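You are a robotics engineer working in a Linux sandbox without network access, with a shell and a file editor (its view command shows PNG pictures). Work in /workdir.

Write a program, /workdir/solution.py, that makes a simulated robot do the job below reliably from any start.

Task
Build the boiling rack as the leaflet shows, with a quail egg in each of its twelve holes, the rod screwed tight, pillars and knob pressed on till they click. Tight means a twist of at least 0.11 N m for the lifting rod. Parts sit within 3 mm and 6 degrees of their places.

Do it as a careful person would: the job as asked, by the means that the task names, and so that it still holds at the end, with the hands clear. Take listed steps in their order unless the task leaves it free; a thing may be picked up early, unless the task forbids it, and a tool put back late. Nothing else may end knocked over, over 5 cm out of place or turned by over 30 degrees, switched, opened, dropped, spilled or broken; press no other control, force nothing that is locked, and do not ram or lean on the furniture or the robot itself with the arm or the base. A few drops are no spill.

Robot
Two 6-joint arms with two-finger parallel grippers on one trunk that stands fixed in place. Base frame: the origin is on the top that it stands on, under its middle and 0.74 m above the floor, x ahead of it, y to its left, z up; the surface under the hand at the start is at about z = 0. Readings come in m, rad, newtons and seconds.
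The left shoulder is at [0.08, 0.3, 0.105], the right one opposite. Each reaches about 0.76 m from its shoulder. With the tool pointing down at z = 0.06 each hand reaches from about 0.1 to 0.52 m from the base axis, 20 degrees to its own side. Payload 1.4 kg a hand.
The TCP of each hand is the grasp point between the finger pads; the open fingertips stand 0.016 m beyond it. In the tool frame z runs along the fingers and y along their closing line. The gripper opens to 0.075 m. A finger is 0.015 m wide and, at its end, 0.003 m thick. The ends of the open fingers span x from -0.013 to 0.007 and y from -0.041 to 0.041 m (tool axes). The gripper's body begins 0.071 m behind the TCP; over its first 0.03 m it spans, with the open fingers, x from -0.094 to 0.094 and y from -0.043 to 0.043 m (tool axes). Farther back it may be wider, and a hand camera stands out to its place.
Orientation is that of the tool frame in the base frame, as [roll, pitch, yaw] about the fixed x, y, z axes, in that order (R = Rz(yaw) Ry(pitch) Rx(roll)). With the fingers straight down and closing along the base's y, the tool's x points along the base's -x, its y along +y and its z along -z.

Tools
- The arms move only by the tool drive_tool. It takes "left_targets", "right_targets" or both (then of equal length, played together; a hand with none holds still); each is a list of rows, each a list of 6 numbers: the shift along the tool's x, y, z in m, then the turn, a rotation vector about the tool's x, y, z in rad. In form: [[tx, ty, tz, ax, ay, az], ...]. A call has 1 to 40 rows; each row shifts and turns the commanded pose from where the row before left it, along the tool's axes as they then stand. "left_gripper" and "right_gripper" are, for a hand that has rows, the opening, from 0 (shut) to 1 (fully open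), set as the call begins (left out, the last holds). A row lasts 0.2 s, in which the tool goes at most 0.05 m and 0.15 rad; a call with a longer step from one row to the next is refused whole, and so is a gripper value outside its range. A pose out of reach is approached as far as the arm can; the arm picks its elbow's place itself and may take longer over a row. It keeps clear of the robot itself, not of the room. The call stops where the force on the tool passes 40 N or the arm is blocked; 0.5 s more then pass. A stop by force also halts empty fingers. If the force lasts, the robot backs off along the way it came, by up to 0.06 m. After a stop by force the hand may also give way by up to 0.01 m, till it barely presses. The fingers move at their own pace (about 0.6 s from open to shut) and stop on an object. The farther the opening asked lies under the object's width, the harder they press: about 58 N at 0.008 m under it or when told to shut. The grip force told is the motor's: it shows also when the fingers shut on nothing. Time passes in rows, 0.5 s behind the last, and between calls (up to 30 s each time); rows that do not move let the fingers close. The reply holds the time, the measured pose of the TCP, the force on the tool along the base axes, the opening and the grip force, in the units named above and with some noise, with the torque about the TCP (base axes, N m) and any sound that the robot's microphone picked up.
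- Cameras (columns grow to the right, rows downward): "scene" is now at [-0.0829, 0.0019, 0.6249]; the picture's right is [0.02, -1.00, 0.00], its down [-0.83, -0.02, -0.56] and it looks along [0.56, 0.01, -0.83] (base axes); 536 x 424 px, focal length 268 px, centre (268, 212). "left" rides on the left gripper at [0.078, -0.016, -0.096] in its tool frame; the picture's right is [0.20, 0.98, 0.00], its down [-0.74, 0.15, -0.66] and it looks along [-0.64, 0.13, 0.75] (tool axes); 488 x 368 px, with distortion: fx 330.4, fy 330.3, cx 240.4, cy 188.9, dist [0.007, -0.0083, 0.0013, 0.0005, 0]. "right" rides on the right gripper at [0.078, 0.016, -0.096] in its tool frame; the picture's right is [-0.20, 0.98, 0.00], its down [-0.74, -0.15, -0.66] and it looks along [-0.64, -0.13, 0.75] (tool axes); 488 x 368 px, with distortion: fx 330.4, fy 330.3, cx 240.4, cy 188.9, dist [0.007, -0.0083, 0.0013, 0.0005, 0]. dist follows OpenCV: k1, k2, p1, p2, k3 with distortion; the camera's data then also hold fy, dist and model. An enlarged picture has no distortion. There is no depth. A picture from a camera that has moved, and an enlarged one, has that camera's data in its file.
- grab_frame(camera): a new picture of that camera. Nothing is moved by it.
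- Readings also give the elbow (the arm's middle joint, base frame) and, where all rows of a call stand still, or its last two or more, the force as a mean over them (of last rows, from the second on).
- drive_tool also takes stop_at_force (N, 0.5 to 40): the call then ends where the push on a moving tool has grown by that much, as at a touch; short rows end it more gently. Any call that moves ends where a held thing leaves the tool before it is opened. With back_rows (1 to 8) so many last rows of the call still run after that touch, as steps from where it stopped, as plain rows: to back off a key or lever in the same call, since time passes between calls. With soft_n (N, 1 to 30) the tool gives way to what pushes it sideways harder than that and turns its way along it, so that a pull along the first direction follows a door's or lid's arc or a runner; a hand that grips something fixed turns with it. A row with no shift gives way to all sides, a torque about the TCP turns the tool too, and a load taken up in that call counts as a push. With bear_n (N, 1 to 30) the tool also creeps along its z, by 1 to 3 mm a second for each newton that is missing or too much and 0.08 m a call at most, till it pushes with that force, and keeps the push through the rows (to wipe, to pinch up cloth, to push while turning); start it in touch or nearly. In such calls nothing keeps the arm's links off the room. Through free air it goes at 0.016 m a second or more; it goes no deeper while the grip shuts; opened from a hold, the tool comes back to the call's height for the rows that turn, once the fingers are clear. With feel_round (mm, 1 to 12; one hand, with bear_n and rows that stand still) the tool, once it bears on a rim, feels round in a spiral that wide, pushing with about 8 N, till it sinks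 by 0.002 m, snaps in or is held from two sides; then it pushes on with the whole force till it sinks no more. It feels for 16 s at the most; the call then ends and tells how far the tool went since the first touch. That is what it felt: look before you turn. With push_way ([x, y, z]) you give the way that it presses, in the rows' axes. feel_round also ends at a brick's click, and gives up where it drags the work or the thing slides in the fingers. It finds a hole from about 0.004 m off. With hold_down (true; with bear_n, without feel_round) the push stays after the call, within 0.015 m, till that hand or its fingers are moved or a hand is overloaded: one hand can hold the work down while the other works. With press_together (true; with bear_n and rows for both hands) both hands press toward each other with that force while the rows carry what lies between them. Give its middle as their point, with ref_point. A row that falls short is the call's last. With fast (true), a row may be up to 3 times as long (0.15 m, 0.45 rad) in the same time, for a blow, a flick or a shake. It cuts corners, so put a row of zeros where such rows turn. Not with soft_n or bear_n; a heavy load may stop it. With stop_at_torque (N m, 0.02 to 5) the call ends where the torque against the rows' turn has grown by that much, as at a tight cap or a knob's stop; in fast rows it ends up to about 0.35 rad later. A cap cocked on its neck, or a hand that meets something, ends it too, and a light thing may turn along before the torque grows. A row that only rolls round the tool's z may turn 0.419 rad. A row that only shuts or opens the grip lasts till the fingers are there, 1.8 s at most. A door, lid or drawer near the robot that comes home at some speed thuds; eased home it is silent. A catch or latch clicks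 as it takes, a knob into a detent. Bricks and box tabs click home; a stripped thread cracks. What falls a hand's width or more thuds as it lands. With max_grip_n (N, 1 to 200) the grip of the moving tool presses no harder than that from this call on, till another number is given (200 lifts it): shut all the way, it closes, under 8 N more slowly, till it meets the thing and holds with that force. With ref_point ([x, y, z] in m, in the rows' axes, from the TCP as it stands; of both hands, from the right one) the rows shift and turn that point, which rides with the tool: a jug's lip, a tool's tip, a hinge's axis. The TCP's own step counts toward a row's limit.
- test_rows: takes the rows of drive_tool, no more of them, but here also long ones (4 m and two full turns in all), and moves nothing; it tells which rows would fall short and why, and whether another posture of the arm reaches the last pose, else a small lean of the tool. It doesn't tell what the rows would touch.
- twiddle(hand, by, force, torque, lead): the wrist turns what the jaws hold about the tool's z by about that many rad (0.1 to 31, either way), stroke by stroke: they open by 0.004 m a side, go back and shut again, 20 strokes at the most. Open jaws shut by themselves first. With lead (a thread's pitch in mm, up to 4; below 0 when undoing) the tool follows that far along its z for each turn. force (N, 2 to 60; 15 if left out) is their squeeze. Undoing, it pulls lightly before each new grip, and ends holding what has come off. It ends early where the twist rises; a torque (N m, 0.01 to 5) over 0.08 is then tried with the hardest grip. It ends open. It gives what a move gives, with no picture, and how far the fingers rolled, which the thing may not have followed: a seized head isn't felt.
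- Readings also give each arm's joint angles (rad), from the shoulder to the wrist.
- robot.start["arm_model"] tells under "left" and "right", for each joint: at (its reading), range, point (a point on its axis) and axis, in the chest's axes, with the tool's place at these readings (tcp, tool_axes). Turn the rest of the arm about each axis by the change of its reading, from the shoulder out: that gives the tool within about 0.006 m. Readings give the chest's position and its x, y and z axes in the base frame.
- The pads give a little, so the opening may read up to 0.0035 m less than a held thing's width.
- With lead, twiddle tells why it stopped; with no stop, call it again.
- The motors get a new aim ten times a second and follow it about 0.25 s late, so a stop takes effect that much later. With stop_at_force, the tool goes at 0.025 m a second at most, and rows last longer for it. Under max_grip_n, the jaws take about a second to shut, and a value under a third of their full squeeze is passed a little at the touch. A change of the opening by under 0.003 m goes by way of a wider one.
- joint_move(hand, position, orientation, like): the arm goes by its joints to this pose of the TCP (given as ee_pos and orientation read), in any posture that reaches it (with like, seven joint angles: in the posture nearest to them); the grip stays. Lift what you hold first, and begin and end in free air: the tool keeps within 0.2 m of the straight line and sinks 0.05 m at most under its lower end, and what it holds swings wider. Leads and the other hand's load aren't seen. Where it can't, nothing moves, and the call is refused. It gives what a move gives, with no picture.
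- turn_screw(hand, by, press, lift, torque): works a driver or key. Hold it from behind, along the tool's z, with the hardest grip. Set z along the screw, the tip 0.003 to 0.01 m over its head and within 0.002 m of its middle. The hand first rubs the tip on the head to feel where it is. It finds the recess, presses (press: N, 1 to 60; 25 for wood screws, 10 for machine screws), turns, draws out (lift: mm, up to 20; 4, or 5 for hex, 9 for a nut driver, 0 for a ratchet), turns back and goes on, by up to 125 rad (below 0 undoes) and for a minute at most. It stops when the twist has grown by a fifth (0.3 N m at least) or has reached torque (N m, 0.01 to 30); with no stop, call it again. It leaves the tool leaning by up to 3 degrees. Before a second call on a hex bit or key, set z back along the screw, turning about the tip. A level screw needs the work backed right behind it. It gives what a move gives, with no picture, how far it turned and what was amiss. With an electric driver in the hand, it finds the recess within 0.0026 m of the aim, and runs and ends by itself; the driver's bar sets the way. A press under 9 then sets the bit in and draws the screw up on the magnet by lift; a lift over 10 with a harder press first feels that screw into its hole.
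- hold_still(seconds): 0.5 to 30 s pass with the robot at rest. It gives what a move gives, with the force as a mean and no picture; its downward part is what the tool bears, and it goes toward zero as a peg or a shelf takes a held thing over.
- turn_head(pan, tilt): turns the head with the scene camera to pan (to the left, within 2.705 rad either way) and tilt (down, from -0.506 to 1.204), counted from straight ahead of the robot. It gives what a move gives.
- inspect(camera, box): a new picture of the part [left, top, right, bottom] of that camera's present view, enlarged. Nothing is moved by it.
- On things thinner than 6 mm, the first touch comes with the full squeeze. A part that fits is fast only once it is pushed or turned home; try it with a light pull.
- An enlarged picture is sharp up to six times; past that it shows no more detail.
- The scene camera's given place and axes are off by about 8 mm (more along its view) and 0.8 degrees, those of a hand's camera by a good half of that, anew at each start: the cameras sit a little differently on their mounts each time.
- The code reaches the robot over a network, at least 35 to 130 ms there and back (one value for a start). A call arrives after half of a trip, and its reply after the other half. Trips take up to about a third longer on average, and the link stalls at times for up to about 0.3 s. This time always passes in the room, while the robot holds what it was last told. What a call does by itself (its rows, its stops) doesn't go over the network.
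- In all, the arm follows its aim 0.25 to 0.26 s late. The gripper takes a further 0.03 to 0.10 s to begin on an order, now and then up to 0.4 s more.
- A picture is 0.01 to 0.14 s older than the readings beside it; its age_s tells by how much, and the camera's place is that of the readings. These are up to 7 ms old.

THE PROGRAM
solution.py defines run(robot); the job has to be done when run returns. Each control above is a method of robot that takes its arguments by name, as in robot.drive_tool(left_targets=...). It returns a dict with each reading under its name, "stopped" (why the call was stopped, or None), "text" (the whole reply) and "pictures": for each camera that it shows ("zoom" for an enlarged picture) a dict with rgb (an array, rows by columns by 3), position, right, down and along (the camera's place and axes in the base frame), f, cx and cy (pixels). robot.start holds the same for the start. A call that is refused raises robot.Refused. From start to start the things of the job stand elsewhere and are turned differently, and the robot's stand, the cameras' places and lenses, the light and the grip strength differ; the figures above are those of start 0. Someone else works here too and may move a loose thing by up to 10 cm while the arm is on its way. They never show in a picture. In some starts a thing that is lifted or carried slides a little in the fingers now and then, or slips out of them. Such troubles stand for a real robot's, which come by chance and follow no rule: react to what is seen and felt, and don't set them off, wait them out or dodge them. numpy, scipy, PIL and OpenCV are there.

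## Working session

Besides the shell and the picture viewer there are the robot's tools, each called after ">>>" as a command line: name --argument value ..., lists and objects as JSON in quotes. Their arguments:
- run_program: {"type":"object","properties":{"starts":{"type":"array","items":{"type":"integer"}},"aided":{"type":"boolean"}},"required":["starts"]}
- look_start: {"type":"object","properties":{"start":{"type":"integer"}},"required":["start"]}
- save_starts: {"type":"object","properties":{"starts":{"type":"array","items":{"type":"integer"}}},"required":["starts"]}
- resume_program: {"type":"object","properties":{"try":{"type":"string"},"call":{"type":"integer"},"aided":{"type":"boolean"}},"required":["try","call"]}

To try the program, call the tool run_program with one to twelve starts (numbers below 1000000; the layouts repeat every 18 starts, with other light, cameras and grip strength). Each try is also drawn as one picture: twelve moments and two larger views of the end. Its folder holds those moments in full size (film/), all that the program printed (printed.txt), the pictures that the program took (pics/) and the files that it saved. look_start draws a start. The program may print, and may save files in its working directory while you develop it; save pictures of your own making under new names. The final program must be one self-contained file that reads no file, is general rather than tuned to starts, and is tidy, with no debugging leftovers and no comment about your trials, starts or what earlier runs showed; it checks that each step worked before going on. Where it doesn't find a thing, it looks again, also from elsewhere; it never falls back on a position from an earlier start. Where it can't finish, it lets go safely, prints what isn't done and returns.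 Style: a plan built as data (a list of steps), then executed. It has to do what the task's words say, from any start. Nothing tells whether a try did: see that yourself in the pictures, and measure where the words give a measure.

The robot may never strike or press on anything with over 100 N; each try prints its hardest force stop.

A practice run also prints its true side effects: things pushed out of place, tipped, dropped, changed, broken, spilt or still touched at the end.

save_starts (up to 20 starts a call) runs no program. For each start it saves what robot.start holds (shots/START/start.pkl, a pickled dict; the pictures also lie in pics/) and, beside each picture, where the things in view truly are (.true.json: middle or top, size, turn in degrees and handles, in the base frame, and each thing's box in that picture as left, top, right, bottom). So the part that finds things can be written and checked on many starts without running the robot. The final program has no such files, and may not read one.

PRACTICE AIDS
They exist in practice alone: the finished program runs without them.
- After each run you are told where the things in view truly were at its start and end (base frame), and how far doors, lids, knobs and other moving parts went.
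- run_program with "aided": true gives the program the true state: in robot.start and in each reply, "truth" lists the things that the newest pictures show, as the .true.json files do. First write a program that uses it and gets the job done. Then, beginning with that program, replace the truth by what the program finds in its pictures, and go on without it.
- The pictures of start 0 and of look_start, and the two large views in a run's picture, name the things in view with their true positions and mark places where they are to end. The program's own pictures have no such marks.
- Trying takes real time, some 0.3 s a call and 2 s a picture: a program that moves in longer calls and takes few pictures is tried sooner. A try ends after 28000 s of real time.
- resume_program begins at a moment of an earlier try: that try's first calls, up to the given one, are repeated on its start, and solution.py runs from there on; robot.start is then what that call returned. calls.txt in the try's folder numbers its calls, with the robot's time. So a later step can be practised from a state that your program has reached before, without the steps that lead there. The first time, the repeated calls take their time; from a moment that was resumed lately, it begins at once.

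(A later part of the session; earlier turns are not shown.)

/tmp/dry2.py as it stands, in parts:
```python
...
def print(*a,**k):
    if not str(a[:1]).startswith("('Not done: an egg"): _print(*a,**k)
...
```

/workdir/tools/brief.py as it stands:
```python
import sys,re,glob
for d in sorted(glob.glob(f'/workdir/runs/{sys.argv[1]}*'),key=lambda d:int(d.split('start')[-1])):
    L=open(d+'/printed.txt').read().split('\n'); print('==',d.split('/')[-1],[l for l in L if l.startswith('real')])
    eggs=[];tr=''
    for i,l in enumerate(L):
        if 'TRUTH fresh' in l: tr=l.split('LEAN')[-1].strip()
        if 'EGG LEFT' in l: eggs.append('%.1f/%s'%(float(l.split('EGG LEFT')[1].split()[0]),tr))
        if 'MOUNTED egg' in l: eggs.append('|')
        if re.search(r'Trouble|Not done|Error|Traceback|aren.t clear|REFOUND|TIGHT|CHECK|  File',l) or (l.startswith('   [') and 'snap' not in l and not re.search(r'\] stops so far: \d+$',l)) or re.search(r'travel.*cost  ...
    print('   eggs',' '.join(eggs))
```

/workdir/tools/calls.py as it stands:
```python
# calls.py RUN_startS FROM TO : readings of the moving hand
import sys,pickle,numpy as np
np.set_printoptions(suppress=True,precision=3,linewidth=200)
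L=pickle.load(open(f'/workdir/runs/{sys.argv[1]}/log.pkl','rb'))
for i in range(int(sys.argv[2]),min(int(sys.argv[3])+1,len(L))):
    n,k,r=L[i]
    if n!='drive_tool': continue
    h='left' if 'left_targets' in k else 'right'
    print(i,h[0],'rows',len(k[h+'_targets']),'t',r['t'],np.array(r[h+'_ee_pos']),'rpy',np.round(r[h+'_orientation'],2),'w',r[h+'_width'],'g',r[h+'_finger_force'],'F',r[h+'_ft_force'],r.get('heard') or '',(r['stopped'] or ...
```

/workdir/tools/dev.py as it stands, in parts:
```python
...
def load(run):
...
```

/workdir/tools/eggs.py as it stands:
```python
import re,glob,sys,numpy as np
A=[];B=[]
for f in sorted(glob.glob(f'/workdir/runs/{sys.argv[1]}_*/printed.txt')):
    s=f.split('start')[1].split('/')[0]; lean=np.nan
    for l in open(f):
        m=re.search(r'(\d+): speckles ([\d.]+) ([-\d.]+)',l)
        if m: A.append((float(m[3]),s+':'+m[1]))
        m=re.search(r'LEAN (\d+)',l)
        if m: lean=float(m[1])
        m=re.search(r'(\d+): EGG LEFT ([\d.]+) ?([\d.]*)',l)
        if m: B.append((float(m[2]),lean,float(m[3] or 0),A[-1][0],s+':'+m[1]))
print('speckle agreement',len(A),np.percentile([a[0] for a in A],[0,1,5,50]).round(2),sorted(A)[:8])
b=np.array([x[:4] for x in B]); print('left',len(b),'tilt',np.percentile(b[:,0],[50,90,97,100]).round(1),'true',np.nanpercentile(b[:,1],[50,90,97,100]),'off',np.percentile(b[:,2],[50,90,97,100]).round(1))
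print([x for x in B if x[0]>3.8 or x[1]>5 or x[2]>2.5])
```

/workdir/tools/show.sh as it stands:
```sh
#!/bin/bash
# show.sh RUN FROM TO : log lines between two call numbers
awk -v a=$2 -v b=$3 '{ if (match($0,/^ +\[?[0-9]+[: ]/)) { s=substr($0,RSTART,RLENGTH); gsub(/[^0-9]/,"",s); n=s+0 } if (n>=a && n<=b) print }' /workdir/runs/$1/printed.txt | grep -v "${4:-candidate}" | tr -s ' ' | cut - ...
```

>>> run_program --starts '[57,58,62,72,74,77,82,83,87,88,89,91]' --aided true

```text
start 57: the program ran to its end; ended at 1041 s after 896 calls; force stops 0; side effects: none; picture: runs/023_start57/film.png
truly, at the start (base frame, m): egg rack base middle [0.273, -0.07, 0.016], turned -94.0 degrees; upper egg tier middle [0.443, 0.14, 0.01], turned -104.0 degrees; fresh quail egg middle [0.226, 0.193, 0.023], turned 114.0 degrees; fresh quail egg middle [0.275, 0.182, 0.023], turned 126.0 degrees; fresh quail egg middle [0.215, 0.144, 0.023], turned 37.0 degrees; fresh quail egg middle [0.264, 0.133, 0.023], turned 170.0 degrees; fresh quail egg middle [0.204, 0.095, 0.023], turned -7.0 degrees; fresh quail egg middle [0.253, 0.084, 0.023], turned -159.0 degrees; fresh quail egg middle [0.236, -0.242, 0.023], turned -2.0 degrees; fresh quail egg middle [0.286, -0.241, 0.023], turned 3.0 degrees; fresh quail egg middle [0.238, -0.292, 0.023], turned 7.0 degrees; fresh quail egg middle [0.288, -0.291, 0.023], turned 112.0 degrees; fresh quail egg middle [0.239, -0.342, 0.023], turned -138.0 degrees; fresh quail egg middle [0.289, -0.341, 0.023], turned 63.0 degrees; rack pillar middle [0.119, -0.189, 0.028], turned -175.0 degrees; rack pillar middle [0.634, -0.324, 0.028], turned -79.0 degrees
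truly, at the end (base frame, m): egg rack base middle [0.272, -0.072, 0.016], turned -100.0 degrees; upper egg tier middle [0.273, -0.072, 0.071], turned 140.0 degrees; fresh quail egg middle [0.227, -0.088, 0.073], turned -39.0 degrees; fresh quail egg middle [0.281, -0.025, 0.073], turned -29.0 degrees; fresh quail egg middle [0.236, -0.041, 0.073], turned 63.0 degrees; fresh quail egg middle [0.318, -0.056, 0.073], turned -120.0 degrees; fresh quail egg middle [0.31, -0.103, 0.073], turned 123.0 degrees; fresh quail egg middle [0.264, -0.119, 0.073], turned 32.0 degrees; rack pillar middle [0.228, -0.124, 0.043], turned -31.0 degrees; rack pillar middle [0.249, -0.008, 0.043], turned 69.0 degrees; lifting rod middle [0.272, -0.072, 0.078], turned -76.0 degrees; rack knob middle [0.272, -0.072, 0.143], turned 45.0 degrees; pot support arm middle [0.285, 0.359, 0.073], turned -90.0 degrees; pot support arm middle [0.34, 0.359, 0.073], turned -90.0 degrees; pot support arm middle [0.395, 0.359, 0.073], turned -90.0 degrees; arm holder middle [0.34, 0.355, 0.026], turned -90.0 degrees

start 58: the program ran to its end; ended at 985 s after 812 calls; force stops 0; side effects: none; picture: runs/023_start58/film.png
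truly, at the start (base frame, m): egg rack base middle [0.347, -0.042, 0.016], turned -89.0 degrees; upper egg tier middle [0.445, 0.193, 0.01], turned 69.0 degrees; fresh quail egg middle [0.219, 0.213, 0.023], turned 103.0 degrees; fresh quail egg middle [0.264, 0.193, 0.023], turned 115.0 degrees; fresh quail egg middle [0.198, 0.167, 0.023], turned 26.0 degrees; fresh quail egg middle [0.244, 0.147, 0.023], turned 159.0 degrees; fresh quail egg middle [0.178, 0.121, 0.023], turned -19.0 degrees; fresh quail egg middle [0.224, 0.101, 0.023], turned -170.0 degrees; fresh quail egg middle [0.195, -0.236, 0.023], turned 17.0 degrees; fresh quail egg middle [0.241, -0.218, 0.023], turned 23.0 degrees; fresh quail egg middle [0.213, -0.283, 0.023], turned 26.0 degrees; fresh quail egg middle [0.26, -0.264, 0.023], turned 132.0 degrees; fresh quail egg middle [0.231, -0.329, 0.023], turned -119.0 degrees; fresh quail egg middle [0.278, -0.311, 0.023], turned 82.0 degrees; rack pillar middle [0.237, -0.104, 0.028], turned 174.0 degrees; rack pillar middle [0.346, -0.337, 0.028], turned 180.0 degrees
truly, at the end (base frame, m): egg rack base middle [0.348, -0.042, 0.016], turned -96.0 degrees; upper egg tier middle [0.349, -0.042, 0.071], turned 24.0 degrees; fresh quail egg middle [0.305, -0.062, 0.073], turned -13.0 degrees; fresh quail egg middle [0.344, -0.09, 0.073], turned 45.0 degrees; fresh quail egg middle [0.309, -0.014, 0.073], turned 18.0 degrees; fresh quail egg middle [0.392, -0.022, 0.073], turned 58.0 degrees; fresh quail egg middle [0.353, 0.006, 0.073], turned 126.0 degrees; fresh quail egg middle [0.387, -0.07, 0.073], turned 84.0 degrees; rack pillar middle [0.32, 0.02, 0.043], turned -126.0 degrees; rack pillar middle [0.308, -0.097, 0.043], turned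 -46.0 degrees; lifting rod middle [0.348, -0.042, 0.078], turned -46.0 degrees; rack knob middle [0.348, -0.042, 0.143], turned 87.0 degrees; pot support arm middle [0.285, 0.359, 0.073], turned -90.0 degrees; pot support arm middle [0.34, 0.359, 0.073], turned -90.0 degrees; pot support arm middle [0.395, 0.359, 0.073], turned -90.0 degrees; arm holder middle [0.34, 0.355, 0.026], turned -90.0 degrees

start 62: the program ran to its end; ended at 1165 s after 797 calls; force stops 0; side effects: none; picture: runs/023_start62/film.png
truly, at the start (base frame, m): egg rack base middle [0.216, 0.052, 0.016], turned 87.0 degrees; upper egg tier middle [0.439, 0.266, 0.01], turned 2.0 degrees; fresh quail egg middle [0.153, 0.287, 0.023], turned 161.0 degrees; fresh quail egg middle [0.194, 0.315, 0.023], turned 173.0 degrees; fresh quail egg middle [0.182, 0.245, 0.023], turned 84.0 degrees; fresh quail egg middle [0.223, 0.274, 0.023], turned -143.0 degrees; fresh quail egg middle [0.21, 0.204, 0.023], turned 40.0 degrees; fresh quail egg middle [0.251, 0.233, 0.023], turned -112.0 degrees; fresh quail egg middle [0.231, -0.104, 0.023], turned 9.0 degrees; fresh quail egg middle [0.28, -0.092, 0.023], turned 15.0 degrees; fresh quail egg middle [0.243, -0.152, 0.023], turned 18.0 degrees; fresh quail egg middle [0.292, -0.141, 0.023], turned 124.0 degrees; fresh quail egg middle [0.254, -0.201, 0.023], turned -127.0 degrees; fresh quail egg middle [0.303, -0.19, 0.023], turned 74.0 degrees; rack pillar middle [0.528, 0.154, 0.028], turned 71.0 degrees; rack pillar middle [0.522, -0.154, 0.028], turned 29.0 degrees
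truly, at the end (base frame, m): egg rack base middle [0.216, 0.052, 0.016], turned 83.0 degrees; upper egg tier middle [0.216, 0.052, 0.071], turned -37.0 degrees; fresh quail egg middle [0.178, 0.081, 0.073], turned -38.0 degrees; fresh quail egg middle [0.222, 0.1, 0.073], turned -116.0 degrees; fresh quail egg middle [0.26, 0.071, 0.073], turned 106.0 degrees; fresh quail egg middle [0.254, 0.023, 0.073], turned -149.0 degrees; fresh quail egg middle [0.21, 0.004, 0.073], turned 0.0 degrees; fresh quail egg middle [0.211, 0.004, 0.024], turned 146.0 degrees; fresh quail egg middle [0.255, 0.023, 0.024], turned -68.0 degrees; fresh quail egg middle [0.172, 0.033, 0.073], turned -29.0 degrees; rack pillar middle [0.257, 0.106, 0.043], turned 21.0 degrees; rack pillar middle [0.149, 0.06, 0.043], turned 128.0 degrees; rack pillar middle [0.243, -0.011, 0.043], turned -153.0 degrees; lifting rod middle [0.216, 0.052, 0.078], turned -43.0 degrees; rack knob middle [0.216, 0.052, 0.143], turned -88.0 degrees; pot support arm middle [0.285, 0.459, 0.073], turned -90.0 degrees

start 72: the program ran to its end; ended at 1064 s after 844 calls; force stops 0; side effects: none; picture: runs/023_start72/film.png
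truly, at the start (base frame, m): egg rack base middle [0.277, 0.055, 0.016], turned -95.0 degrees; upper egg tier middle [0.396, 0.265, 0.01], turned 102.0 degrees; fresh quail egg middle [0.164, 0.29, 0.023], turned 133.0 degrees; fresh quail egg middle [0.213, 0.296, 0.023], turned 145.0 degrees; fresh quail egg middle [0.169, 0.24, 0.023], turned 56.0 degrees; fresh quail egg middle [0.219, 0.246, 0.023], turned -171.0 degrees; fresh quail egg middle [0.175, 0.191, 0.023], turned 12.0 degrees; fresh quail egg middle [0.225, 0.196, 0.023], turned -140.0 degrees; fresh quail egg middle [0.138, -0.108, 0.023], turned 4.0 degrees; fresh quail egg middle [0.187, -0.101, 0.023], turned 10.0 degrees; fresh quail egg middle [0.145, -0.157, 0.023], turned 13.0 degrees; fresh quail egg middle [0.194, -0.15, 0.023], turned 119.0 degrees; fresh quail egg middle [0.152, -0.207, 0.023], turned -132.0 degrees; fresh quail egg middle [0.201, -0.2, 0.023], turned 69.0 degrees; rack pillar middle [0.478, 0.031, 0.028], turned 116.0 degrees; rack pillar middle [0.443, -0.104, 0.036], turned -7.0 degrees
truly, at the end (base frame, m): egg rack base middle [0.195, 0.045, 0.016], turned -90.0 degrees; upper egg tier middle [0.195, 0.045, 0.071], turned 149.0 degrees; fresh quail egg middle [0.153, 0.069, 0.073], turned 54.0 degrees; fresh quail egg middle [0.195, 0.093, 0.073], turned -114.0 degrees; fresh quail egg middle [0.236, 0.068, 0.073], turned -67.0 degrees; fresh quail egg middle [0.236, 0.021, 0.073], turned -75.0 degrees; fresh quail egg middle [0.194, -0.003, 0.073], turned 146.0 degrees; fresh quail egg middle [0.153, 0.022, 0.073], turned 70.0 degrees; rack pillar middle [0.161, 0.105, 0.043], turned 56.0 degrees; rack pillar middle [0.263, 0.045, 0.043], turned -67.0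 degrees; lifting rod middle [0.195, 0.045, 0.078], turned -32.0 degrees; rack knob middle [0.195, 0.045, 0.143], turned -176.0 degrees; pot support arm middle [0.235, 0.459, 0.073], turned -90.0 degrees; pot support arm middle [0.29, 0.459, 0.073], turned -90.0 degrees; pot support arm middle [0.345, 0.459, 0.073], turned -90.0 degrees; arm holder middle [0.29, 0.455, 0.026], turned -90.0 degrees

start 74: the program ran to its end; ended at 1068 s after 842 calls; force stops 0; side effects: none; picture: runs/023_start74/film.png
truly, at the start (base frame, m): egg rack base middle [0.359, 0.04, 0.016], turned -83.0 degrees; upper egg tier middle [0.434, 0.254, 0.01], turned -76.0 degrees; fresh quail egg middle [0.233, 0.329, 0.023], turned 128.0 degrees; fresh quail egg middle [0.283, 0.33, 0.023], turned 140.0 degrees; fresh quail egg middle [0.234, 0.279, 0.023], turned 50.0 degrees; fresh quail egg middle [0.284, 0.279, 0.023], turned -176.0 degrees; fresh quail egg middle [0.235, 0.229, 0.023], turned 6.0 degrees; fresh quail egg middle [0.285, 0.229, 0.023], turned -146.0 degrees; fresh quail egg middle [0.157, -0.117, 0.023], turned 10.0 degrees; fresh quail egg middle [0.205, -0.105, 0.023], turned 16.0 degrees; fresh quail egg middle [0.169, -0.166, 0.023], turned 19.0 degrees; fresh quail egg middle [0.218, -0.153, 0.023], turned 125.0 degrees; fresh quail egg middle [0.182, -0.214, 0.023], turned -126.0 degrees; fresh quail egg middle [0.23, -0.202, 0.023], turned 75.0 degrees; rack pillar middle [0.221, 0.002, 0.028], turned -28.0 degrees; rack pillar middle [0.19, -0.047, 0.028], turned -133.0 degrees
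truly, at the end (base frame, m): egg rack base middle [0.358, 0.04, 0.016], turned -89.0 degrees; upper egg tier middle [0.359, 0.04, 0.071], turned -89.0 degrees; fresh quail egg middle [0.357, 0.088, 0.073], turned -66.0 degrees; fresh quail egg middle [0.317, 0.063, 0.073], turned 70.0 degrees; fresh quail egg middle [0.316, 0.063, 0.024], turned -15.0 degrees; fresh quail egg middle [0.4, 0.065, 0.073], turned 115.0 degrees; fresh quail egg middle [0.401, 0.017, 0.073], turned 0.0 degrees; fresh quail egg middle [0.317, 0.015, 0.024], turned 36.0 degrees; fresh quail egg middle [0.36, -0.008, 0.073], turned -30.0 degrees; fresh quail egg middle [0.318, 0.015, 0.073], turned 151.0 degrees; rack pillar middle [0.426, 0.042, 0.043], turned 19.0 degrees; rack pillar middle [0.326, -0.02, 0.043], turned -115.0 degrees; rack pillar middle [0.323, 0.098, 0.043], turned -47.0 degrees; lifting rod middle [0.358, 0.04, 0.078], turned -69.0 degrees; rack knob middle [0.358, 0.04, 0.143], turned -33.0 degrees; pot support arm middle [0.285, 0.459, 0.073], turned -90.0 degrees

start 77: the program ran to its end; ended at 1287 s after 966 calls; force stops 0; side effects: none; picture: runs/023_start77/film.png
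truly, at the start (base frame, m): egg rack base middle [0.345, -0.244, 0.016], turned -94.0 degrees; upper egg tier middle [0.433, -0.02, 0.01], turned -89.0 degrees; fresh quail egg middle [0.147, -0.037, 0.023], turned 94.0 degrees; fresh quail egg middle [0.189, -0.064, 0.023], turned 106.0 degrees; fresh quail egg middle [0.12, -0.079, 0.023], turned 17.0 degrees; fresh quail egg middle [0.162, -0.106, 0.023], turned 150.0 degrees; fresh quail egg middle [0.093, -0.121, 0.023], turned -27.0 degrees; fresh quail egg middle [0.136, -0.148, 0.023], turned -179.0 degrees; fresh quail egg middle [0.158, -0.421, 0.023], turned 6.0 degrees; fresh quail egg middle [0.207, -0.412, 0.023], turned 12.0 degrees; fresh quail egg middle [0.167, -0.47, 0.023], turned 16.0 degrees; fresh quail egg middle [0.216, -0.461, 0.023], turned 121.0 degrees; fresh quail egg middle [0.176, -0.519, 0.023], turned -130.0 degrees; fresh quail egg middle [0.225, -0.51, 0.023], turned 71.0 degrees; rack pillar middle [0.444, -0.533, 0.036], turned 77.0 degrees; rack pillar middle [0.299, -0.385, 0.028], turned 45.0 degrees
truly, at the end (base frame, m): egg rack base middle [0.344, -0.241, 0.016], turned -99.0 degrees; upper egg tier middle [0.344, -0.241, 0.071], turned -99.0 degrees; fresh quail egg middle [0.299, -0.258, 0.073], turned 23.0 degrees; fresh quail egg middle [0.381, -0.271, 0.073], turned 41.0 degrees; fresh quail egg middle [0.306, -0.21, 0.073], turned 67.0 degrees; fresh quail egg middle [0.351, -0.193, 0.073], turned 62.0 degrees; fresh quail egg middle [0.388, -0.224, 0.073], turned -71.0 degrees; fresh quail egg middle [0.335, -0.288, 0.073], turned 26.0 degrees; rack pillar middle [0.411, -0.251, 0.043], turned -113.0 degrees; rack pillar middle [0.319, -0.178, 0.043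], turned -47.0 degrees; lifting rod middle [0.344, -0.241, 0.078], turned -52.0 degrees; rack knob middle [0.344, -0.241, 0.143], turned 143.0 degrees; small gas cylinder middle [0.341, 0.33, 0.089], turned -90.0 degrees; pot support arm middle [0.285, 0.159, 0.073], turned -90.0 degrees; pot support arm middle [0.34, 0.159, 0.073], turned -90.0 degrees; pulp egg holder middle [0.192, -0.465, 0.007], turned -79.0 degrees

start 82: the program ran to its end; ended at 1003 s after 801 calls; force stops 0; side effects: none; picture: runs/023_start82/film.png
truly, at the start (base frame, m): egg rack base middle [0.253, 0.033, 0.016], turned 161.0 degrees; upper egg tier middle [0.441, 0.299, 0.01], turned -99.0 degrees; fresh quail egg middle [0.248, 0.334, 0.023], turned 114.0 degrees; fresh quail egg middle [0.297, 0.322, 0.023], turned 126.0 degrees; fresh quail egg middle [0.237, 0.285, 0.023], turned 36.0 degrees; fresh quail egg middle [0.285, 0.274, 0.023], turned 169.0 degrees; fresh quail egg middle [0.225, 0.237, 0.023], turned -8.0 degrees; fresh quail egg middle [0.274, 0.225, 0.023], turned -160.0 degrees; fresh quail egg middle [0.27, -0.149, 0.023], turned -1.0 degrees; fresh quail egg middle [0.32, -0.147, 0.023], turned 4.0 degrees; fresh quail egg middle [0.272, -0.199, 0.023], turned 8.0 degrees; fresh quail egg middle [0.322, -0.197, 0.023], turned 113.0 degrees; fresh quail egg middle [0.275, -0.249, 0.023], turned -137.0 degrees; fresh quail egg middle [0.324, -0.247, 0.023], turned 64.0 degrees; rack pillar middle [0.512, -0.227, 0.028], turned 96.0 degrees; rack pillar middle [0.483, 0.04, 0.028], turned -5.0 degrees
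truly, at the end (base frame, m): egg rack base middle [0.254, 0.032, 0.016], turned 158.0 degrees; upper egg tier middle [0.254, 0.032, 0.071], turned 158.0 degrees; fresh quail egg middle [0.247, 0.079, 0.073], turned -80.0 degrees; fresh quail egg middle [0.209, 0.05, 0.073], turned -19.0 degrees; fresh quail egg middle [0.292, 0.061, 0.073], turned 78.0 degrees; fresh quail egg middle [0.217, 0.002, 0.073], turned 85.0 degrees; fresh quail egg middle [0.261, -0.016, 0.073], turned -51.0 degrees; fresh quail egg middle [0.299, 0.014, 0.073], turned 68.0 degrees; rack pillar middle [0.321, 0.042, 0.043], turned -180.0 degrees; rack pillar middle [0.212, 0.086, 0.043], turned -25.0 degrees; lifting rod middle [0.254, 0.032, 0.078], turned -54.0 degrees; rack knob middle [0.254, 0.032, 0.143], turned 51.0 degrees; pot support arm middle [0.285, 0.459, 0.073], turned -90.0 degrees; pot support arm middle [0.34, 0.459, 0.073], turned -90.0 degrees; pot support arm middle [0.395, 0.459, 0.073], turned -90.0 degrees; pulp egg holder middle [0.259, 0.278, 0.007], turned -103.0 degrees

start 83: the program ran to its end; ended at 1204 s after 887 calls; force stops 0; side effects: none; picture: runs/023_start83/film.png
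truly, at the start (base frame, m): egg rack base middle [0.384, -0.046, 0.016], turned -153.0 degrees; upper egg tier middle [0.452, 0.178, 0.01], turned -86.0 degrees; fresh quail egg middle [0.15, 0.157, 0.023], turned 105.0 degrees; fresh quail egg middle [0.197, 0.138, 0.023], turned 117.0 degrees; fresh quail egg middle [0.131, 0.111, 0.023], turned 27.0 degrees; fresh quail egg middle [0.178, 0.092, 0.023], turned 161.0 degrees; fresh quail egg middle [0.112, 0.064, 0.023], turned -17.0 degrees; fresh quail egg middle [0.159, 0.046, 0.023], turned -169.0 degrees; fresh quail egg middle [0.155, -0.107, 0.023], turned 11.0 degrees; fresh quail egg middle [0.203, -0.094, 0.023], turned 17.0 degrees; fresh quail egg middle [0.168, -0.155, 0.023], turned 20.0 degrees; fresh quail egg middle [0.216, -0.143, 0.023], turned 125.0 degrees; fresh quail egg middle [0.181, -0.204, 0.023], turned -125.0 degrees; fresh quail egg middle [0.229, -0.191, 0.023], turned 76.0 degrees; rack pillar middle [0.491, -0.219, 0.028], turned -40.0 degrees; rack pillar middle [0.522, -0.004, 0.028], turned -146.0 degrees
truly, at the end (base frame, m): egg rack base middle [0.386, -0.046, 0.016], turned -157.0 degrees; upper egg tier middle [0.386, -0.046, 0.071], turned -157.0 degrees; fresh quail egg middle [0.342, -0.065, 0.073], turned 148.0 degrees; fresh quail egg middle [0.38, -0.093, 0.073], turned 25.0 degrees; fresh quail egg middle [0.43, -0.027, 0.073], turned 66.0 degrees; fresh quail egg middle [0.348, -0.017, 0.073], turned -12.0 degrees; fresh quail egg middle [0.424, -0.075, 0.073], turned -15.0 degrees; fresh quail egg middle [0.392, 0.002, 0.073], turned 68.0 degrees; fresh quail egg middle [0.38, -0.094, 0.024], turned 127.0 degrees; fresh quail egg middle [0.431, -0.028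, 0.024], turned 130.0 degrees; rack pillar middle [0.427, 0.008, 0.043], turned 27.0 degrees; rack pillar middle [0.319, -0.037, 0.043], turned 163.0 degrees; rack pillar middle [0.412, -0.109, 0.043], turned 151.0 degrees; lifting rod middle [0.386, -0.046, 0.078], turned -36.0 degrees; rack knob middle [0.386, -0.046, 0.143], turned -116.0 degrees; pot support arm middle [0.285, 0.359, 0.073], turned -90.0 degrees

start 87: the program ran to its end; ended at 956 s after 758 calls; force stops 0; side effects: none; picture: runs/023_start87/film.png
truly, at the start (base frame, m): egg rack base middle [0.302, 0.068, 0.016], turned 94.0 degrees; upper egg tier middle [0.431, 0.295, 0.01], turned -98.0 degrees; fresh quail egg middle [0.25, 0.315, 0.023], turned 119.0 degrees; fresh quail egg middle [0.299, 0.308, 0.023], turned 131.0 degrees; fresh quail egg middle [0.243, 0.265, 0.023], turned 42.0 degrees; fresh quail egg middle [0.292, 0.258, 0.023], turned 175.0 degrees; fresh quail egg middle [0.236, 0.216, 0.023], turned -3.0 degrees; fresh quail egg middle [0.286, 0.209, 0.023], turned -154.0 degrees; fresh quail egg middle [0.224, -0.102, 0.023], turned -23.0 degrees; fresh quail egg middle [0.272, -0.118, 0.023], turned -17.0 degrees; fresh quail egg middle [0.208, -0.149, 0.023], turned -13.0 degrees; fresh quail egg middle [0.256, -0.165, 0.023], turned 92.0 degrees; fresh quail egg middle [0.193, -0.197, 0.023], turned -159.0 degrees; fresh quail egg middle [0.24, -0.213, 0.023], turned 42.0 degrees; rack pillar middle [0.461, -0.063, 0.028], turned 145.0 degrees; rack pillar middle [0.517, -0.211, 0.028], turned -122.0 degrees
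truly, at the end (base frame, m): egg rack base middle [0.303, 0.066, 0.016], turned 85.0 degrees; upper egg tier middle [0.303, 0.067, 0.071], turned -35.0 degrees; fresh quail egg middle [0.264, 0.094, 0.073], turned 42.0 degrees; fresh quail egg middle [0.308, 0.115, 0.073], turned -134.0 degrees; fresh quail egg middle [0.347, 0.086, 0.024], turned 91.0 degrees; fresh quail egg middle [0.343, 0.039, 0.073], turned -82.0 degrees; fresh quail egg middle [0.347, 0.087, 0.073], turned 42.0 degrees; fresh quail egg middle [0.299, 0.018, 0.024], turned -92.0 degrees; fresh quail egg middle [0.299, 0.019, 0.073], turned -66.0 degrees; fresh quail egg middle [0.26, 0.046, 0.073], turned -173.0 degrees; rack pillar middle [0.343, 0.122, 0.043], turned 169.0 degrees; rack pillar middle [0.236, 0.072, 0.043], turned -82.0 degrees; rack pillar middle [0.332, 0.004, 0.043], turned 167.0 degrees; lifting rod middle [0.303, 0.066, 0.078], turned -35.0 degrees; rack knob middle [0.303, 0.066, 0.143], turned 25.0 degrees; pot support arm middle [0.285, 0.459, 0.073], turned -90.0 degrees

start 88: the program ran to its end; ended at 1046 s after 895 calls; force stops 0; side effects: none; picture: runs/023_start88/film.png
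truly, at the start (base frame, m): egg rack base middle [0.17, 0.012, 0.016], turned -90.0 degrees; upper egg tier middle [0.434, 0.306, 0.01], turned -96.0 degrees; fresh quail egg middle [0.248, 0.265, 0.023], turned 113.0 degrees; fresh quail egg middle [0.296, 0.253, 0.023], turned 125.0 degrees; fresh quail egg middle [0.236, 0.216, 0.023], turned 35.0 degrees; fresh quail egg middle [0.284, 0.204, 0.023], turned 169.0 degrees; fresh quail egg middle [0.224, 0.168, 0.023], turned -9.0 degrees; fresh quail egg middle [0.272, 0.156, 0.023], turned -160.0 degrees; fresh quail egg middle [0.303, -0.163, 0.023], turned -2.0 degrees; fresh quail egg middle [0.353, -0.161, 0.023], turned 4.0 degrees; fresh quail egg middle [0.304, -0.213, 0.023], turned 7.0 degrees; fresh quail egg middle [0.355, -0.211, 0.023], turned 112.0 degrees; fresh quail egg middle [0.306, -0.263, 0.023], turned -138.0 degrees; fresh quail egg middle [0.356, -0.261, 0.023], turned 63.0 degrees; rack pillar middle [0.191, -0.107, 0.028], turned 55.0 degrees; rack pillar middle [0.373, -0.017, 0.028], turned 24.0 degrees
truly, at the end (base frame, m): egg rack base middle [0.167, 0.011, 0.016], turned -96.0 degrees; upper egg tier middle [0.168, 0.01, 0.071], turned 144.0 degrees; fresh quail egg middle [0.173, 0.058, 0.073], turned 173.0 degrees; fresh quail egg middle [0.129, 0.039, 0.073], turned -165.0 degrees; fresh quail egg middle [0.173, 0.059, 0.024], turned 160.0 degrees; fresh quail egg middle [0.211, 0.03, 0.073], turned -87.0 degrees; fresh quail egg middle [0.207, -0.018, 0.073], turned -78.0 degrees; fresh quail egg middle [0.124, -0.009, 0.073], turned 17.0 degrees; fresh quail egg middle [0.207, -0.017, 0.024], turned -138.0 degrees; fresh quail egg middle [0.163, -0.037, 0.073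], turned 150.0 degrees; rack pillar middle [0.235, 0.004, 0.043], turned 48.0 degrees; rack pillar middle [0.14, 0.073, 0.043], turned -155.0 degrees; lifting rod middle [0.167, 0.011, 0.078], turned -36.0 degrees; rack knob middle [0.167, 0.011, 0.143], turned -167.0 degrees; pot support arm middle [0.299, 0.517, 0.073], turned -104.0 degrees; pot support arm middle [0.353, 0.504, 0.073], turned -104.0 degrees

start 89: the program ran to its end; ended at 1176 s after 1020 calls; force stops 0; side effects: none; picture: runs/023_start89/film.png
truly, at the start (base frame, m): egg rack base middle [0.339, -0.051, 0.016], turned -157.0 degrees; upper egg tier middle [0.425, 0.152, 0.01], turned -90.0 degrees; fresh quail egg middle [0.249, 0.21, 0.023], turned 109.0 degrees; fresh quail egg middle [0.297, 0.195, 0.023], turned 121.0 degrees; fresh quail egg middle [0.234, 0.162, 0.023], turned 31.0 degrees; fresh quail egg middle [0.281, 0.147, 0.023], turned 165.0 degrees; fresh quail egg middle [0.218, 0.115, 0.023], turned -13.0 degrees; fresh quail egg middle [0.266, 0.1, 0.023], turned -164.0 degrees; fresh quail egg middle [0.255, -0.216, 0.023], turned -5.0 degrees; fresh quail egg middle [0.305, -0.217, 0.023], turned 1.0 degrees; fresh quail egg middle [0.255, -0.266, 0.023], turned 5.0 degrees; fresh quail egg middle [0.305, -0.267, 0.023], turned 110.0 degrees; fresh quail egg middle [0.255, -0.316, 0.023], turned -140.0 degrees; fresh quail egg middle [0.304, -0.317, 0.023], turned 61.0 degrees; rack pillar middle [0.359, -0.414, 0.028], turned -74.0 degrees; rack pillar middle [0.359, -0.292, 0.028], turned 63.0 degrees
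truly, at the end (base frame, m): egg rack base middle [0.34, -0.051, 0.016], turned -160.0 degrees; upper egg tier middle [0.34, -0.051, 0.071], turned -160.0 degrees; fresh quail egg middle [0.295, -0.067, 0.073], turned -12.0 degrees; fresh quail egg middle [0.303, -0.02, 0.073], turned 3.0 degrees; fresh quail egg middle [0.377, -0.081, 0.073], turned 83.0 degrees; fresh quail egg middle [0.348, -0.003, 0.073], turned -16.0 degrees; fresh quail egg middle [0.332, -0.098, 0.073], turned 119.0 degrees; fresh quail egg middle [0.385, -0.034, 0.073], turned -70.0 degrees; rack pillar middle [0.273, -0.04, 0.043], turned -9.0 degrees; rack pillar middle [0.364, -0.115, 0.043], turned 84.0 degrees; lifting rod middle [0.34, -0.051, 0.078], turned -56.0 degrees; rack knob middle [0.34, -0.051, 0.143], turned 86.0 degrees; pot support arm middle [0.285, 0.359, 0.073], turned -90.0 degrees; pot support arm middle [0.34, 0.359, 0.073], turned -90.0 degrees; pot support arm middle [0.395, 0.359, 0.073], turned -90.0 degrees; arm holder middle [0.34, 0.355, 0.026], turned -90.0 degrees

start 91: the program ran to its end; ended at 1095 s after 867 calls; force stops 0; side effects: none; picture: runs/023_start91/film.png
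truly, at the start (base frame, m): egg rack base middle [0.355, -0.04, 0.016], turned -89.0 degrees; upper egg tier middle [0.433, 0.179, 0.01], turned -172.0 degrees; fresh quail egg middle [0.165, 0.205, 0.023], turned 149.0 degrees; fresh quail egg middle [0.211, 0.223, 0.023], turned 161.0 degrees; fresh quail egg middle [0.184, 0.158, 0.023], turned 71.0 degrees; fresh quail egg middle [0.23, 0.177, 0.023], turned -155.0 degrees; fresh quail egg middle [0.202, 0.112, 0.023], turned 27.0 degrees; fresh quail egg middle [0.249, 0.131, 0.023], turned -124.0 degrees; fresh quail egg middle [0.211, -0.211, 0.023], turned 6.0 degrees; fresh quail egg middle [0.26, -0.203, 0.023], turned 12.0 degrees; fresh quail egg middle [0.219, -0.261, 0.023], turned 15.0 degrees; fresh quail egg middle [0.268, -0.252, 0.023], turned 120.0 degrees; fresh quail egg middle [0.228, -0.31, 0.023], turned -130.0 degrees; fresh quail egg middle [0.277, -0.302, 0.023], turned 71.0 degrees; rack pillar middle [0.19, -0.015, 0.028], turned -57.0 degrees; rack pillar middle [0.452, -0.121, 0.007], turned -180.0 degrees
truly, at the end (base frame, m): egg rack base middle [0.355, -0.039, 0.016], turned -96.0 degrees; upper egg tier middle [0.355, -0.039, 0.071], turned 144.0 degrees; fresh quail egg middle [0.312, -0.059, 0.073], turned -14.0 degrees; fresh quail egg middle [0.399, -0.02, 0.073], turned 148.0 degrees; fresh quail egg middle [0.36, 0.009, 0.073], turned 32.0 degrees; fresh quail egg middle [0.35, -0.087, 0.073], turned -37.0 degrees; fresh quail egg middle [0.394, -0.068, 0.073], turned 140.0 degrees; fresh quail egg middle [0.317, -0.011, 0.073], turned 95.0 degrees; rack pillar middle [0.315, -0.095, 0.043], turned -51.0 degrees; rack pillar middle [0.327, 0.023, 0.043], turned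 -23.0 degrees; lifting rod middle [0.355, -0.039, 0.078], turned -51.0 degrees; rack knob middle [0.355, -0.039, 0.143], turned 134.0 degrees; pot support arm middle [0.285, 0.359, 0.073], turned -90.0 degrees; pot support arm middle [0.34, 0.359, 0.073], turned -90.0 degrees; pot support arm middle [0.395, 0.359, 0.073], turned -90.0 degrees; arm holder middle [0.34, 0.355, 0.026], turned -90.0 degrees
```

```bash
cd /workdir; export OMP_NUM_THREADS=1; cp -r src /tmp/src_023; python3 tools/brief.py 023 150; python3 tools/eggs.py 023 | cut -c1-200; grep -c "^Done" runs/023*/printed.txt | tr '\n' ' '; python3 - <<'E'
import pickle
L=pickle.load(open('/workdir/runs/023_start88/log.pkl','rb'))
for i,(n,k,r,*_) in enumerate(L):
    t=[x for x in r.get('truth') or [] if 'pot sup' in x['name']]
    if t: print(i,t[:1]); break
import glob,json
for f in glob.glob('/workdir/shots/34/pics/*scene*.true.json')+glob.glob('/workdir/shots/16/pics/*scene*.true.json'):
    print([ (x['name'],x.get('centre'),x.get('yaw')) for x in json.load(open(f)) if 'pot' in x['name'] or 'arm h' in x['name']])
E
```

```text
== 023_start57 ['real 2198 cpu 198 calls 896']
    382: travel left option 16 cost 5.086
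    391: travel left option 16 cost 6.249
    713: TIGHT [-0.14 0.57 0. ]
   eggs 1.3/0 | 1.8/1 | 1.4/0 | 1.3/1 | 1.8/1 | 2.0/1 | 0.4/0 | 0.6/1 | 0.6/0 | 0.6/0 | 2.1/4 | 0.9/2 |
== 023_start58 ['real 2037 cpu 181 calls 812']
    629: TIGHT [-0.25 -0.38 0. ]
   eggs 0.3/0 | 0.4/0 | 0.4/0 | 0.1/1 | 0.9/1 | 0.3/1 | 1.8/1 | 0.6/0 | 0.8/3 | 0.3/1 | 2.7/3 | 0.6/1 |
== 023_start62 ['real 2293 cpu 271 calls 797']
    594: TIGHT [-0.02 -0.38 0. ]
   eggs 3.3/3 | 0.5/0 | 2.2/1 | 1.0/0 | 0.7/0 | 0.5/1 | 1.0/1 | 1.2/3 | 0.6/1 | 1.7/0 | 1.6/3 | 0.9/3 |
== 023_start72 ['real 2132 cpu 202 calls 844']
   Trouble in the step 'look the table over': the head camera doesn't find the base
    394: travel left option 16 cost 2.031
    656: TIGHT [0.41 0.3 0. ]
   eggs 0.5/0 | 1.0/1 | 0.3/0 | 0.6/3 | 1.1/0 | 1.1/1 | 0.9/1 | 1.6/2 | 1.8/2 | 0.7/0 | 0.8/3 | 0.8/3 |
== 023_start74 ['real 2166 cpu 215 calls 842']
    376: travel left option 16 cost 2.452
    389: travel left option 16 cost 4.997
   Trouble in the step 'screw the rod tight': the fingers can't be centred on the rod
    486: REFOUND upper tier [0.44 0.57 0. 0. 0. 0.23]
    657: TIGHT [-0.45 0.12 0. ]
   eggs 4.1/3 2.4/3 | 0.2/0 | 0.7/1 | 0.6/1 | 0.6/3 | 1.7/3 | 0.0/0 | 1.0/0 | 0.8/0 | 0.8/1 | 1.4/3 | 1.5/0 |
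== 023_start77 ['real 3057 cpu 572 calls 966']
    189: travel right option 16 cost 3.993
    221: travel right option 16 cost 2.072
    291: travel right option 16 cost 4.336
    308: travel right option 16 cost 2.352
    461: travel right option 16 cost 2.534
   Trouble in the step 'set the rod through the hub': no hand can take the rod to its place
    490: REFOUND upper tier [ 0.03 0.22 0. 0. -0.04 -0.35]
    791: TIGHT [ 0.22 -0.69 0. ]
   eggs 2.3/3 | 2.1/1 | 0.4/1 | 0.7/2 | 0.5/0 | 1.4/1 | 0.6/1 | 0.4/1 | 1.8/2 | 1.4/4 | 0.9/0 | 0.7/3 |
== 023_start82 ['real 2055 cpu 204 calls 801']
    167: travel right option 16 cost 2.304
    378: travel left option 16 cost 3.628
    566: TIGHT [0.03 0.44 0. ]
   eggs 0.3/1 | 0.2/1 | 0.5/0 | 0.9/0 | 2.1/1 | 0.9/0 | 0.9/1 | 1.2/0 | 0.8/1 | 0.6/1 | 4.5/7 2.8/3 | 1.0/3 |
== 023_start83 ['real 2447 cpu 321 calls 887']
    127: travel right option 16 cost 2.148
    321: travel left option 16 cost 2.412
    653: TIGHT [ 0.05 -0.69 0. ]
   Trouble in the step 'stand six eggs in the upper tier': the fingers can't be centred on the egg
    808: REFOUND upper tier [ 1.45 -1.11 0. 0. 0. -0.27]
   eggs 1.6/1 | 1.2/1 | 0.7/3 | 0.6/1 | 4.5/3 4.4/3 0.5/2 | 1.4/1 | 0.5/1 | 0.6/0 | 0.6/3 | 0.3/0 | 1.3/0 | 0.5/8 |
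== 023_start87 ['real 1982 cpu 182 calls 758']
    569: TIGHT [ 0.6 -0.45 0. ]
   eggs 0.5/0 | 0.7/0 | 1.3/1 | 0.8/1 | 0.3/1 | 0.7/0 | 1.1/0 | 0.3/0 | 0.2/3 | 0.6/1 | 1.3/4 | 1.3/0 |
== 023_start88 ['real 2197 cpu 266 calls 895']
   Trouble in the step 'press the three pillars onto the base': the pillar isn't where it should be
    178: REFOUND base [ 0.19 -0.55 0. 0. 0. 0.13]
    182: REFOUND upper tier [-0.36 -0.21 0. 0. 0. -0.02]
   Trouble in the step 'press the three pillars onto the base': the pillar isn't in the hand
    252: REFOUND base [-0.03 0.02 0. 0. 0. 0. ]
    256: REFOUND upper tier [-0. -0. 0. 0. 0. 0.]
   Trouble in the step 'press the three pillars onto the base': the pillar isn't where it should be
    306: REFOUND base [-0. 0. 0. 0. 0. -0.]
    310: REFOUND upper tier [0.02 0.01 0. 0. 0. 0. ]
    356: travel left option 16 cost 2.874
    739: TIGHT [-0.36 0.13 0. ]
   eggs 0.5/0 | 1.0/0 | 1.6/3 | 0.5/1 | 1.2/0 | 0.5/0 | 0.5/1 | 0.2/0 | 0.5/4 | 0.2/0 | 1.5/0 | 1.6/3 |
== 023_start89 ['real 2619 cpu 233 calls 1020']
    353: travel left option 16 cost 5.907
    360: travel left option 16 cost 7.833
    686: TIGHT [-0.27 -1.23 0. ]
   Trouble in the step 'press the knob onto the rod': the knob doesn't go into its place
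    946: REFOUND upper tier [-0.26 0.74 0. 0. 0. -0.11]
   eggs 0.5/0 | 1.5/0 | 1.7/1 | 0.8/0 | 1.0/1 | 1.3/1 | 2.3/3 | 0.3/1 | 2.7/1 | 2.3/3 | 0.4/1 | 0.9/4 |
== 023_start91 ['real 2345 cpu 257 calls 867']
    387: travel left option 16 cost 2.176
    674: TIGHT [-0.19 -0.27 0. ]
   eggs 0.4/0 | 2.5/1 | 0.4/1 | 0.6/1 | 0.6/1 | 1.9/3 | 2.9/1 | 1.4/0 | 0.9/0 | 0.7/2 | 2.5/0 | 0.7/1 |
speckle agreement 729 [0.3  0.46 0.71 0.91] [(0.297, '74:267'), (0.386, '83:795'), (0.44, '83:788'), (0.443, '83:782'), (0.446, '83:799'), (0.448, '83:797'), (0.452, '83:784'), (0.456, '83:792')]
left 148 tilt [0.8 2.2 3.1 4.5] true [1. 3. 4. 8.] off [0.4 0.9 1.2 1.4]
[(4.076, 3.0, 0.322, 0.774, '74:234'), (4.457, 7.0, 0.437, 0.713, '82:710'), (4.509, 3.0, 0.246, 0.909, '83:371'), (4.425, 3.0, 0.318, 0.9, '83:387'), (0.545, 8.0, 0.758, 0.853, '83:849')]
runs/023_start57/printed.txt:8 runs/023_start58/printed.txt:8 runs/023_start62/printed.txt:8 runs/023_start72/printed.txt:8 runs/023_start74/printed.txt:8 runs/023_start77/printed.txt:8 runs/023_start82/printed.txt:8 runs/023_start83/printed.txt:8 runs/023_start87/printed.txt:8 runs/023_start88/printed.txt:8 runs/023_start89/printed.txt:8 runs/023_start91/printed.txt:8 Traceback (most recent call last):
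  File "<stdin>", line 8, in <module>
TypeError: string indices must be integers, not 'str'
```

```bash
cd /workdir && export OMP_NUM_THREADS=1; tools/show.sh 023_start83 770 800 "" 170; tools/show.sh 023_start83 825 850 "candidate" 170;  python3 tools/calls.py 023_start83 772 800; python3 tools/pic.py 5 0.55 023 83:776 83:778 83:780 83:782 83:788 83:795 83:799 83:832 83:834 83:836
```

```text
 771: see egg share 0.558 87 agree 0.447 off [-2.34 -5.49 14.72 0. -0. 2.29] pinch [ -8.22 -11.64 38.08]
 774: wider 0.664 1.135 [ 5.17 -1.83 4.56 -0. 0. 8.9 ]
 774: see egg share 0.667 100 agree 0.469 off [ 4.13 -6.85 5.77 0. -0. 4.14] pinch [-3.62 -4.95 1.25]
 774: pick error [ -2.62 -4.95 -10.25]
 777: wider 0.823 1.041 [ -9.07 -7.5 -12.4 0. -0. -2.19]
 777: see egg share 0.628 71 agree 0.413 off [ -6.25 -11.48 -11.45 0. -0. 1.02] pinch [-12.92 -6.11 19.75]
 777: speckles 97.974 0.565
 777: pick error [-12.56 -6.08 8.97]
 780: wider 0.465 0.916 [ 4.63 -3.63 4.33 0. -0. -4.32]
 780: see egg share 0.544 81 agree 0.373 off [ 7.57 -8.83 1.13 0. 0. 1.9 ] pinch [-6.15 -4.24 15.54]
 780: speckles 97.394 0.561
 780: pick error [-5.12 -4.21 4.01]
 782: see egg share 0.583 81 agree 0.439 off [4.99 0.25 2.38 0. 0. 1.65] pinch [-3.09 -6.85 13.26]
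 782: speckles 93.108 0.443
 782: pick error [-2.09 -6.85 1.76]
 784: see egg share 0.625 85 agree 0.446 off [ 1.75 -1.27 -0.73 -0. 0. 5.44] pinch [-4.09 -6.7 14.13]
 784: speckles 116.056 0.452
 784: pick error [-3.09 -6.7 2.63]
 786: see egg share 0.686 94 agree 0.448 off [ 0.3 -1.81 0.18 -0. 0. 3.12] pinch [-3.95 -6.62 14.28]
 786: speckles 115.958 0.46
 786: pick error [-2.95 -6.62 2.78]
 788: see egg share 0.609 81 agree 0.409 off [ 1.65 -0.89 0.25 0. -0. 4.49] pinch [-3.8 -6.84 14.42]
 788: speckles 114.421 0.44
 788: pick error [-2.8 -6.84 2.92]
 790: see egg share 0.652 88 agree 0.407 off [-0.41 -1.33 -0.73 0. -0. -0.21] pinch [-4.13 -6.69 15.6 ]
 790: speckles 113.973 0.457
 790: pick error [-3.13 -6.69 4.1 ]
 792: see egg share 0.642 86 agree 0.458 off [ 2.15 -0.18 0.55 0. -0. 7.73] pinch [-3.16 -6.48 14.45]
 792: speckles 115.5 0.456
 792: pick error [-2.16 -6.48 2.95]
 795: wider 0.95 1.219 [-1.25 -1.7 -2.35 -0. 0. -3.71]
 795: see egg share 0.731 87 agree 0.488 off [ 1.93 -0.86 -1.05 -0. 0. 2.59] pinch [-3.17 -6.34 15.08]
 795: speckles 116.625 0.386
 795: pick error [-2.17 -6.34 3.58]
 797: see egg share 0.632 84 agree 0.444 off [ 0.62 -0.72 -0.12 0. -0. 1.08] pinch [-3.04 -6.44 15.29]
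 797: speckles 116.301 0.448
 797: pick error [-2.04 -6.44 3.79]
 799: see egg share 0.63 85 agree 0.46 off [ 3.33 -0.78 1.35 -0. 0. 7.14] pinch [-2.27 -6.21 14.72]
 799: speckles 115.712 0.446
 799: pick error [-1.27 -6.21 3.22]
Trouble in the step 'stand six eggs in the upper tier': the fingers can't be centred on the egg
 825: see egg share 0.745 114 agree 0.596 off [-0.88 0.02 3.72 0. 0. -0. ] pinch [14.33 -5.12 58.4 ]
 827: see egg share 0.771 108 agree 0.504 off [ 1.85 1.49 -0.68 0. 0. -0. ] pinch [-3.16 -2.8 16.59]
 827: pick error [-2.16 -2.8 5.09]
 829: see egg share 0.787 107 agree 0.459 off [ 0.83 -0.1 0.04 0. 0. -0. ] pinch [-1.72 -2.52 12.85]
 829: speckles 0.316 0.972
 829: pick error [-0.7 -2.46 1.34]
 831: see egg share 0.729 105 agree 0.459 off [ 0.2 -0.05 0.2 0. 0. -0. ] pinch [-0.52 -1.29 12.31]
 831: speckles 0.951 0.977
 831: pick error [ 0.59 -1.27 0.68]
 833: see egg share 0.857 114 agree 0.487 off [ 0.51 -0.41 -0.54 0. 0. -0. ] pinch [-1.66 -0.74 11.21]
 833: speckles 0.357 0.972
 833: pick error [-0.59 -0.68 -0.34]
 834: gripped 25.7 8.4
 837: wider 0.978 1.057 [-1.9 -0.98 1.21 0. -0. -0. ]
 837: see egg share 0.619 83 agree 0.359 off [ 0.76 1.57 -1.18 0. 0. -0. ] pinch [-3.04 -0.48 12.85]
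 837: speckles 0.591 0.909
 839: see egg share 0.708 102 agree 0.403 off [-2.99 0.3 2.21 0. 0. -0. ] pinch [-0.63 0.39 9.55]
 839: speckles 1.86 0.746
 840: line up [3.39 0.1 ] air 19.413 turn [ 1.84 -0.59 0. ]
 842: line up [0.98 0.68] air 1.895 turn [ 0.2 -0.63 0. ]
 844: line up [0.64 0.55] air 1.937 turn [ 0.12 -0.55 0. ]
 846: set in [-1.32 0.26 0.32] turn [-0.38 0.12 0. ] lag 4.25 slop 4.908
 848: see egg share 0.808 101 agree 0.603 off [-0.22 0.17 0.24 0. -0. -0. ] pinch [-1.03 0.22 9.66]
 848: speckles 0.545 0.853
 849: TRUTH fresh quail egg [0.343, -0.065, 0.073] yaw 148.0 tilt 98 [0.054, 0.092] LEAN 8
 849: EGG LEFT 0.545 0.758 None
 850: MOUNTED egg None
Done: stand six eggs in the upper tier
 850: saved None
 850: plan knob [ 0.24 -0.33 0.01] 2.35 right [300. 18.] [ 0.39 -0.05 0.13]
772 l rows 4 t 1063.4 [0.154 0.146 0.031] rpy [3.09 0.02 0.6 ] w 0.0374 g 0.1 F [0.6, 0.9, 1.4]  
775 l rows 2 t 1065.3 [0.154 0.14  0.039] rpy [3.04 0.01 0.6 ] w 0.0374 g 0.0 F [0.9, 1.6, -1.2]  
778 l rows 3 t 1068.1 [0.154 0.129 0.035] rpy [ 2.98 -0.02  0.61] w 0.0372 g 0.7 F [-0.6, 1.2, 9.0]  
781 l rows 8 t 1071.8 [0.158 0.126 0.036] rpy [ 2.94 -0.05  0.62] w 0.0372 g 0.3 F [-1.1, 3.0, 8.3]  
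783 l rows 8 t 1074.8 [0.158 0.126 0.036] rpy [ 2.91 -0.06  0.62] w 0.0373 g 0.0 F [-1.6, 0.3, 10.1]  
785 l rows 8 t 1078.0 [0.157 0.126 0.036] rpy [ 2.88 -0.08  0.62] w 0.0372 g 0.1 F [-0.8, 0.3, 12.1]  
787 l rows 8 t 1081.0 [0.157 0.126 0.036] rpy [ 2.86 -0.1   0.63] w 0.0372 g 0.0 F [-1.2, 0.6, 13.4]  
789 l rows 8 t 1084.1 [0.156 0.125 0.037] rpy [ 2.83 -0.12  0.63] w 0.0372 g 0.1 F [-1.2, 1.5, 15.0]  
791 l rows 1 t 1085.8 [0.155 0.125 0.036] rpy [ 2.81 -0.13  0.63] w 0.0372 g 0.1 F [-1.2, 0.8, 18.8]  
793 l rows 8 t 1089.3 [0.155 0.125 0.036] rpy [ 2.78 -0.15  0.64] w 0.0371 g 0.1 F [-0.8, 2.5, 18.1]  
796 l rows 8 t 1093.2 [0.155 0.125 0.036] rpy [ 2.74 -0.16  0.64] w 0.0369 g 0.1 F [-1.7, 3.0, 19.7]  
798 l rows 8 t 1096.1 [0.155 0.125 0.036] rpy [ 2.71 -0.18  0.65] w 0.0369 g 0.1 F [-3.0, 2.3, 23.9]  
800 l rows 8 t 1099.2 [0.155 0.124 0.036] rpy [ 2.68 -0.2   0.66] w 0.0368 g 0.2 F [-2.1, 2.3, 22.4]  
```

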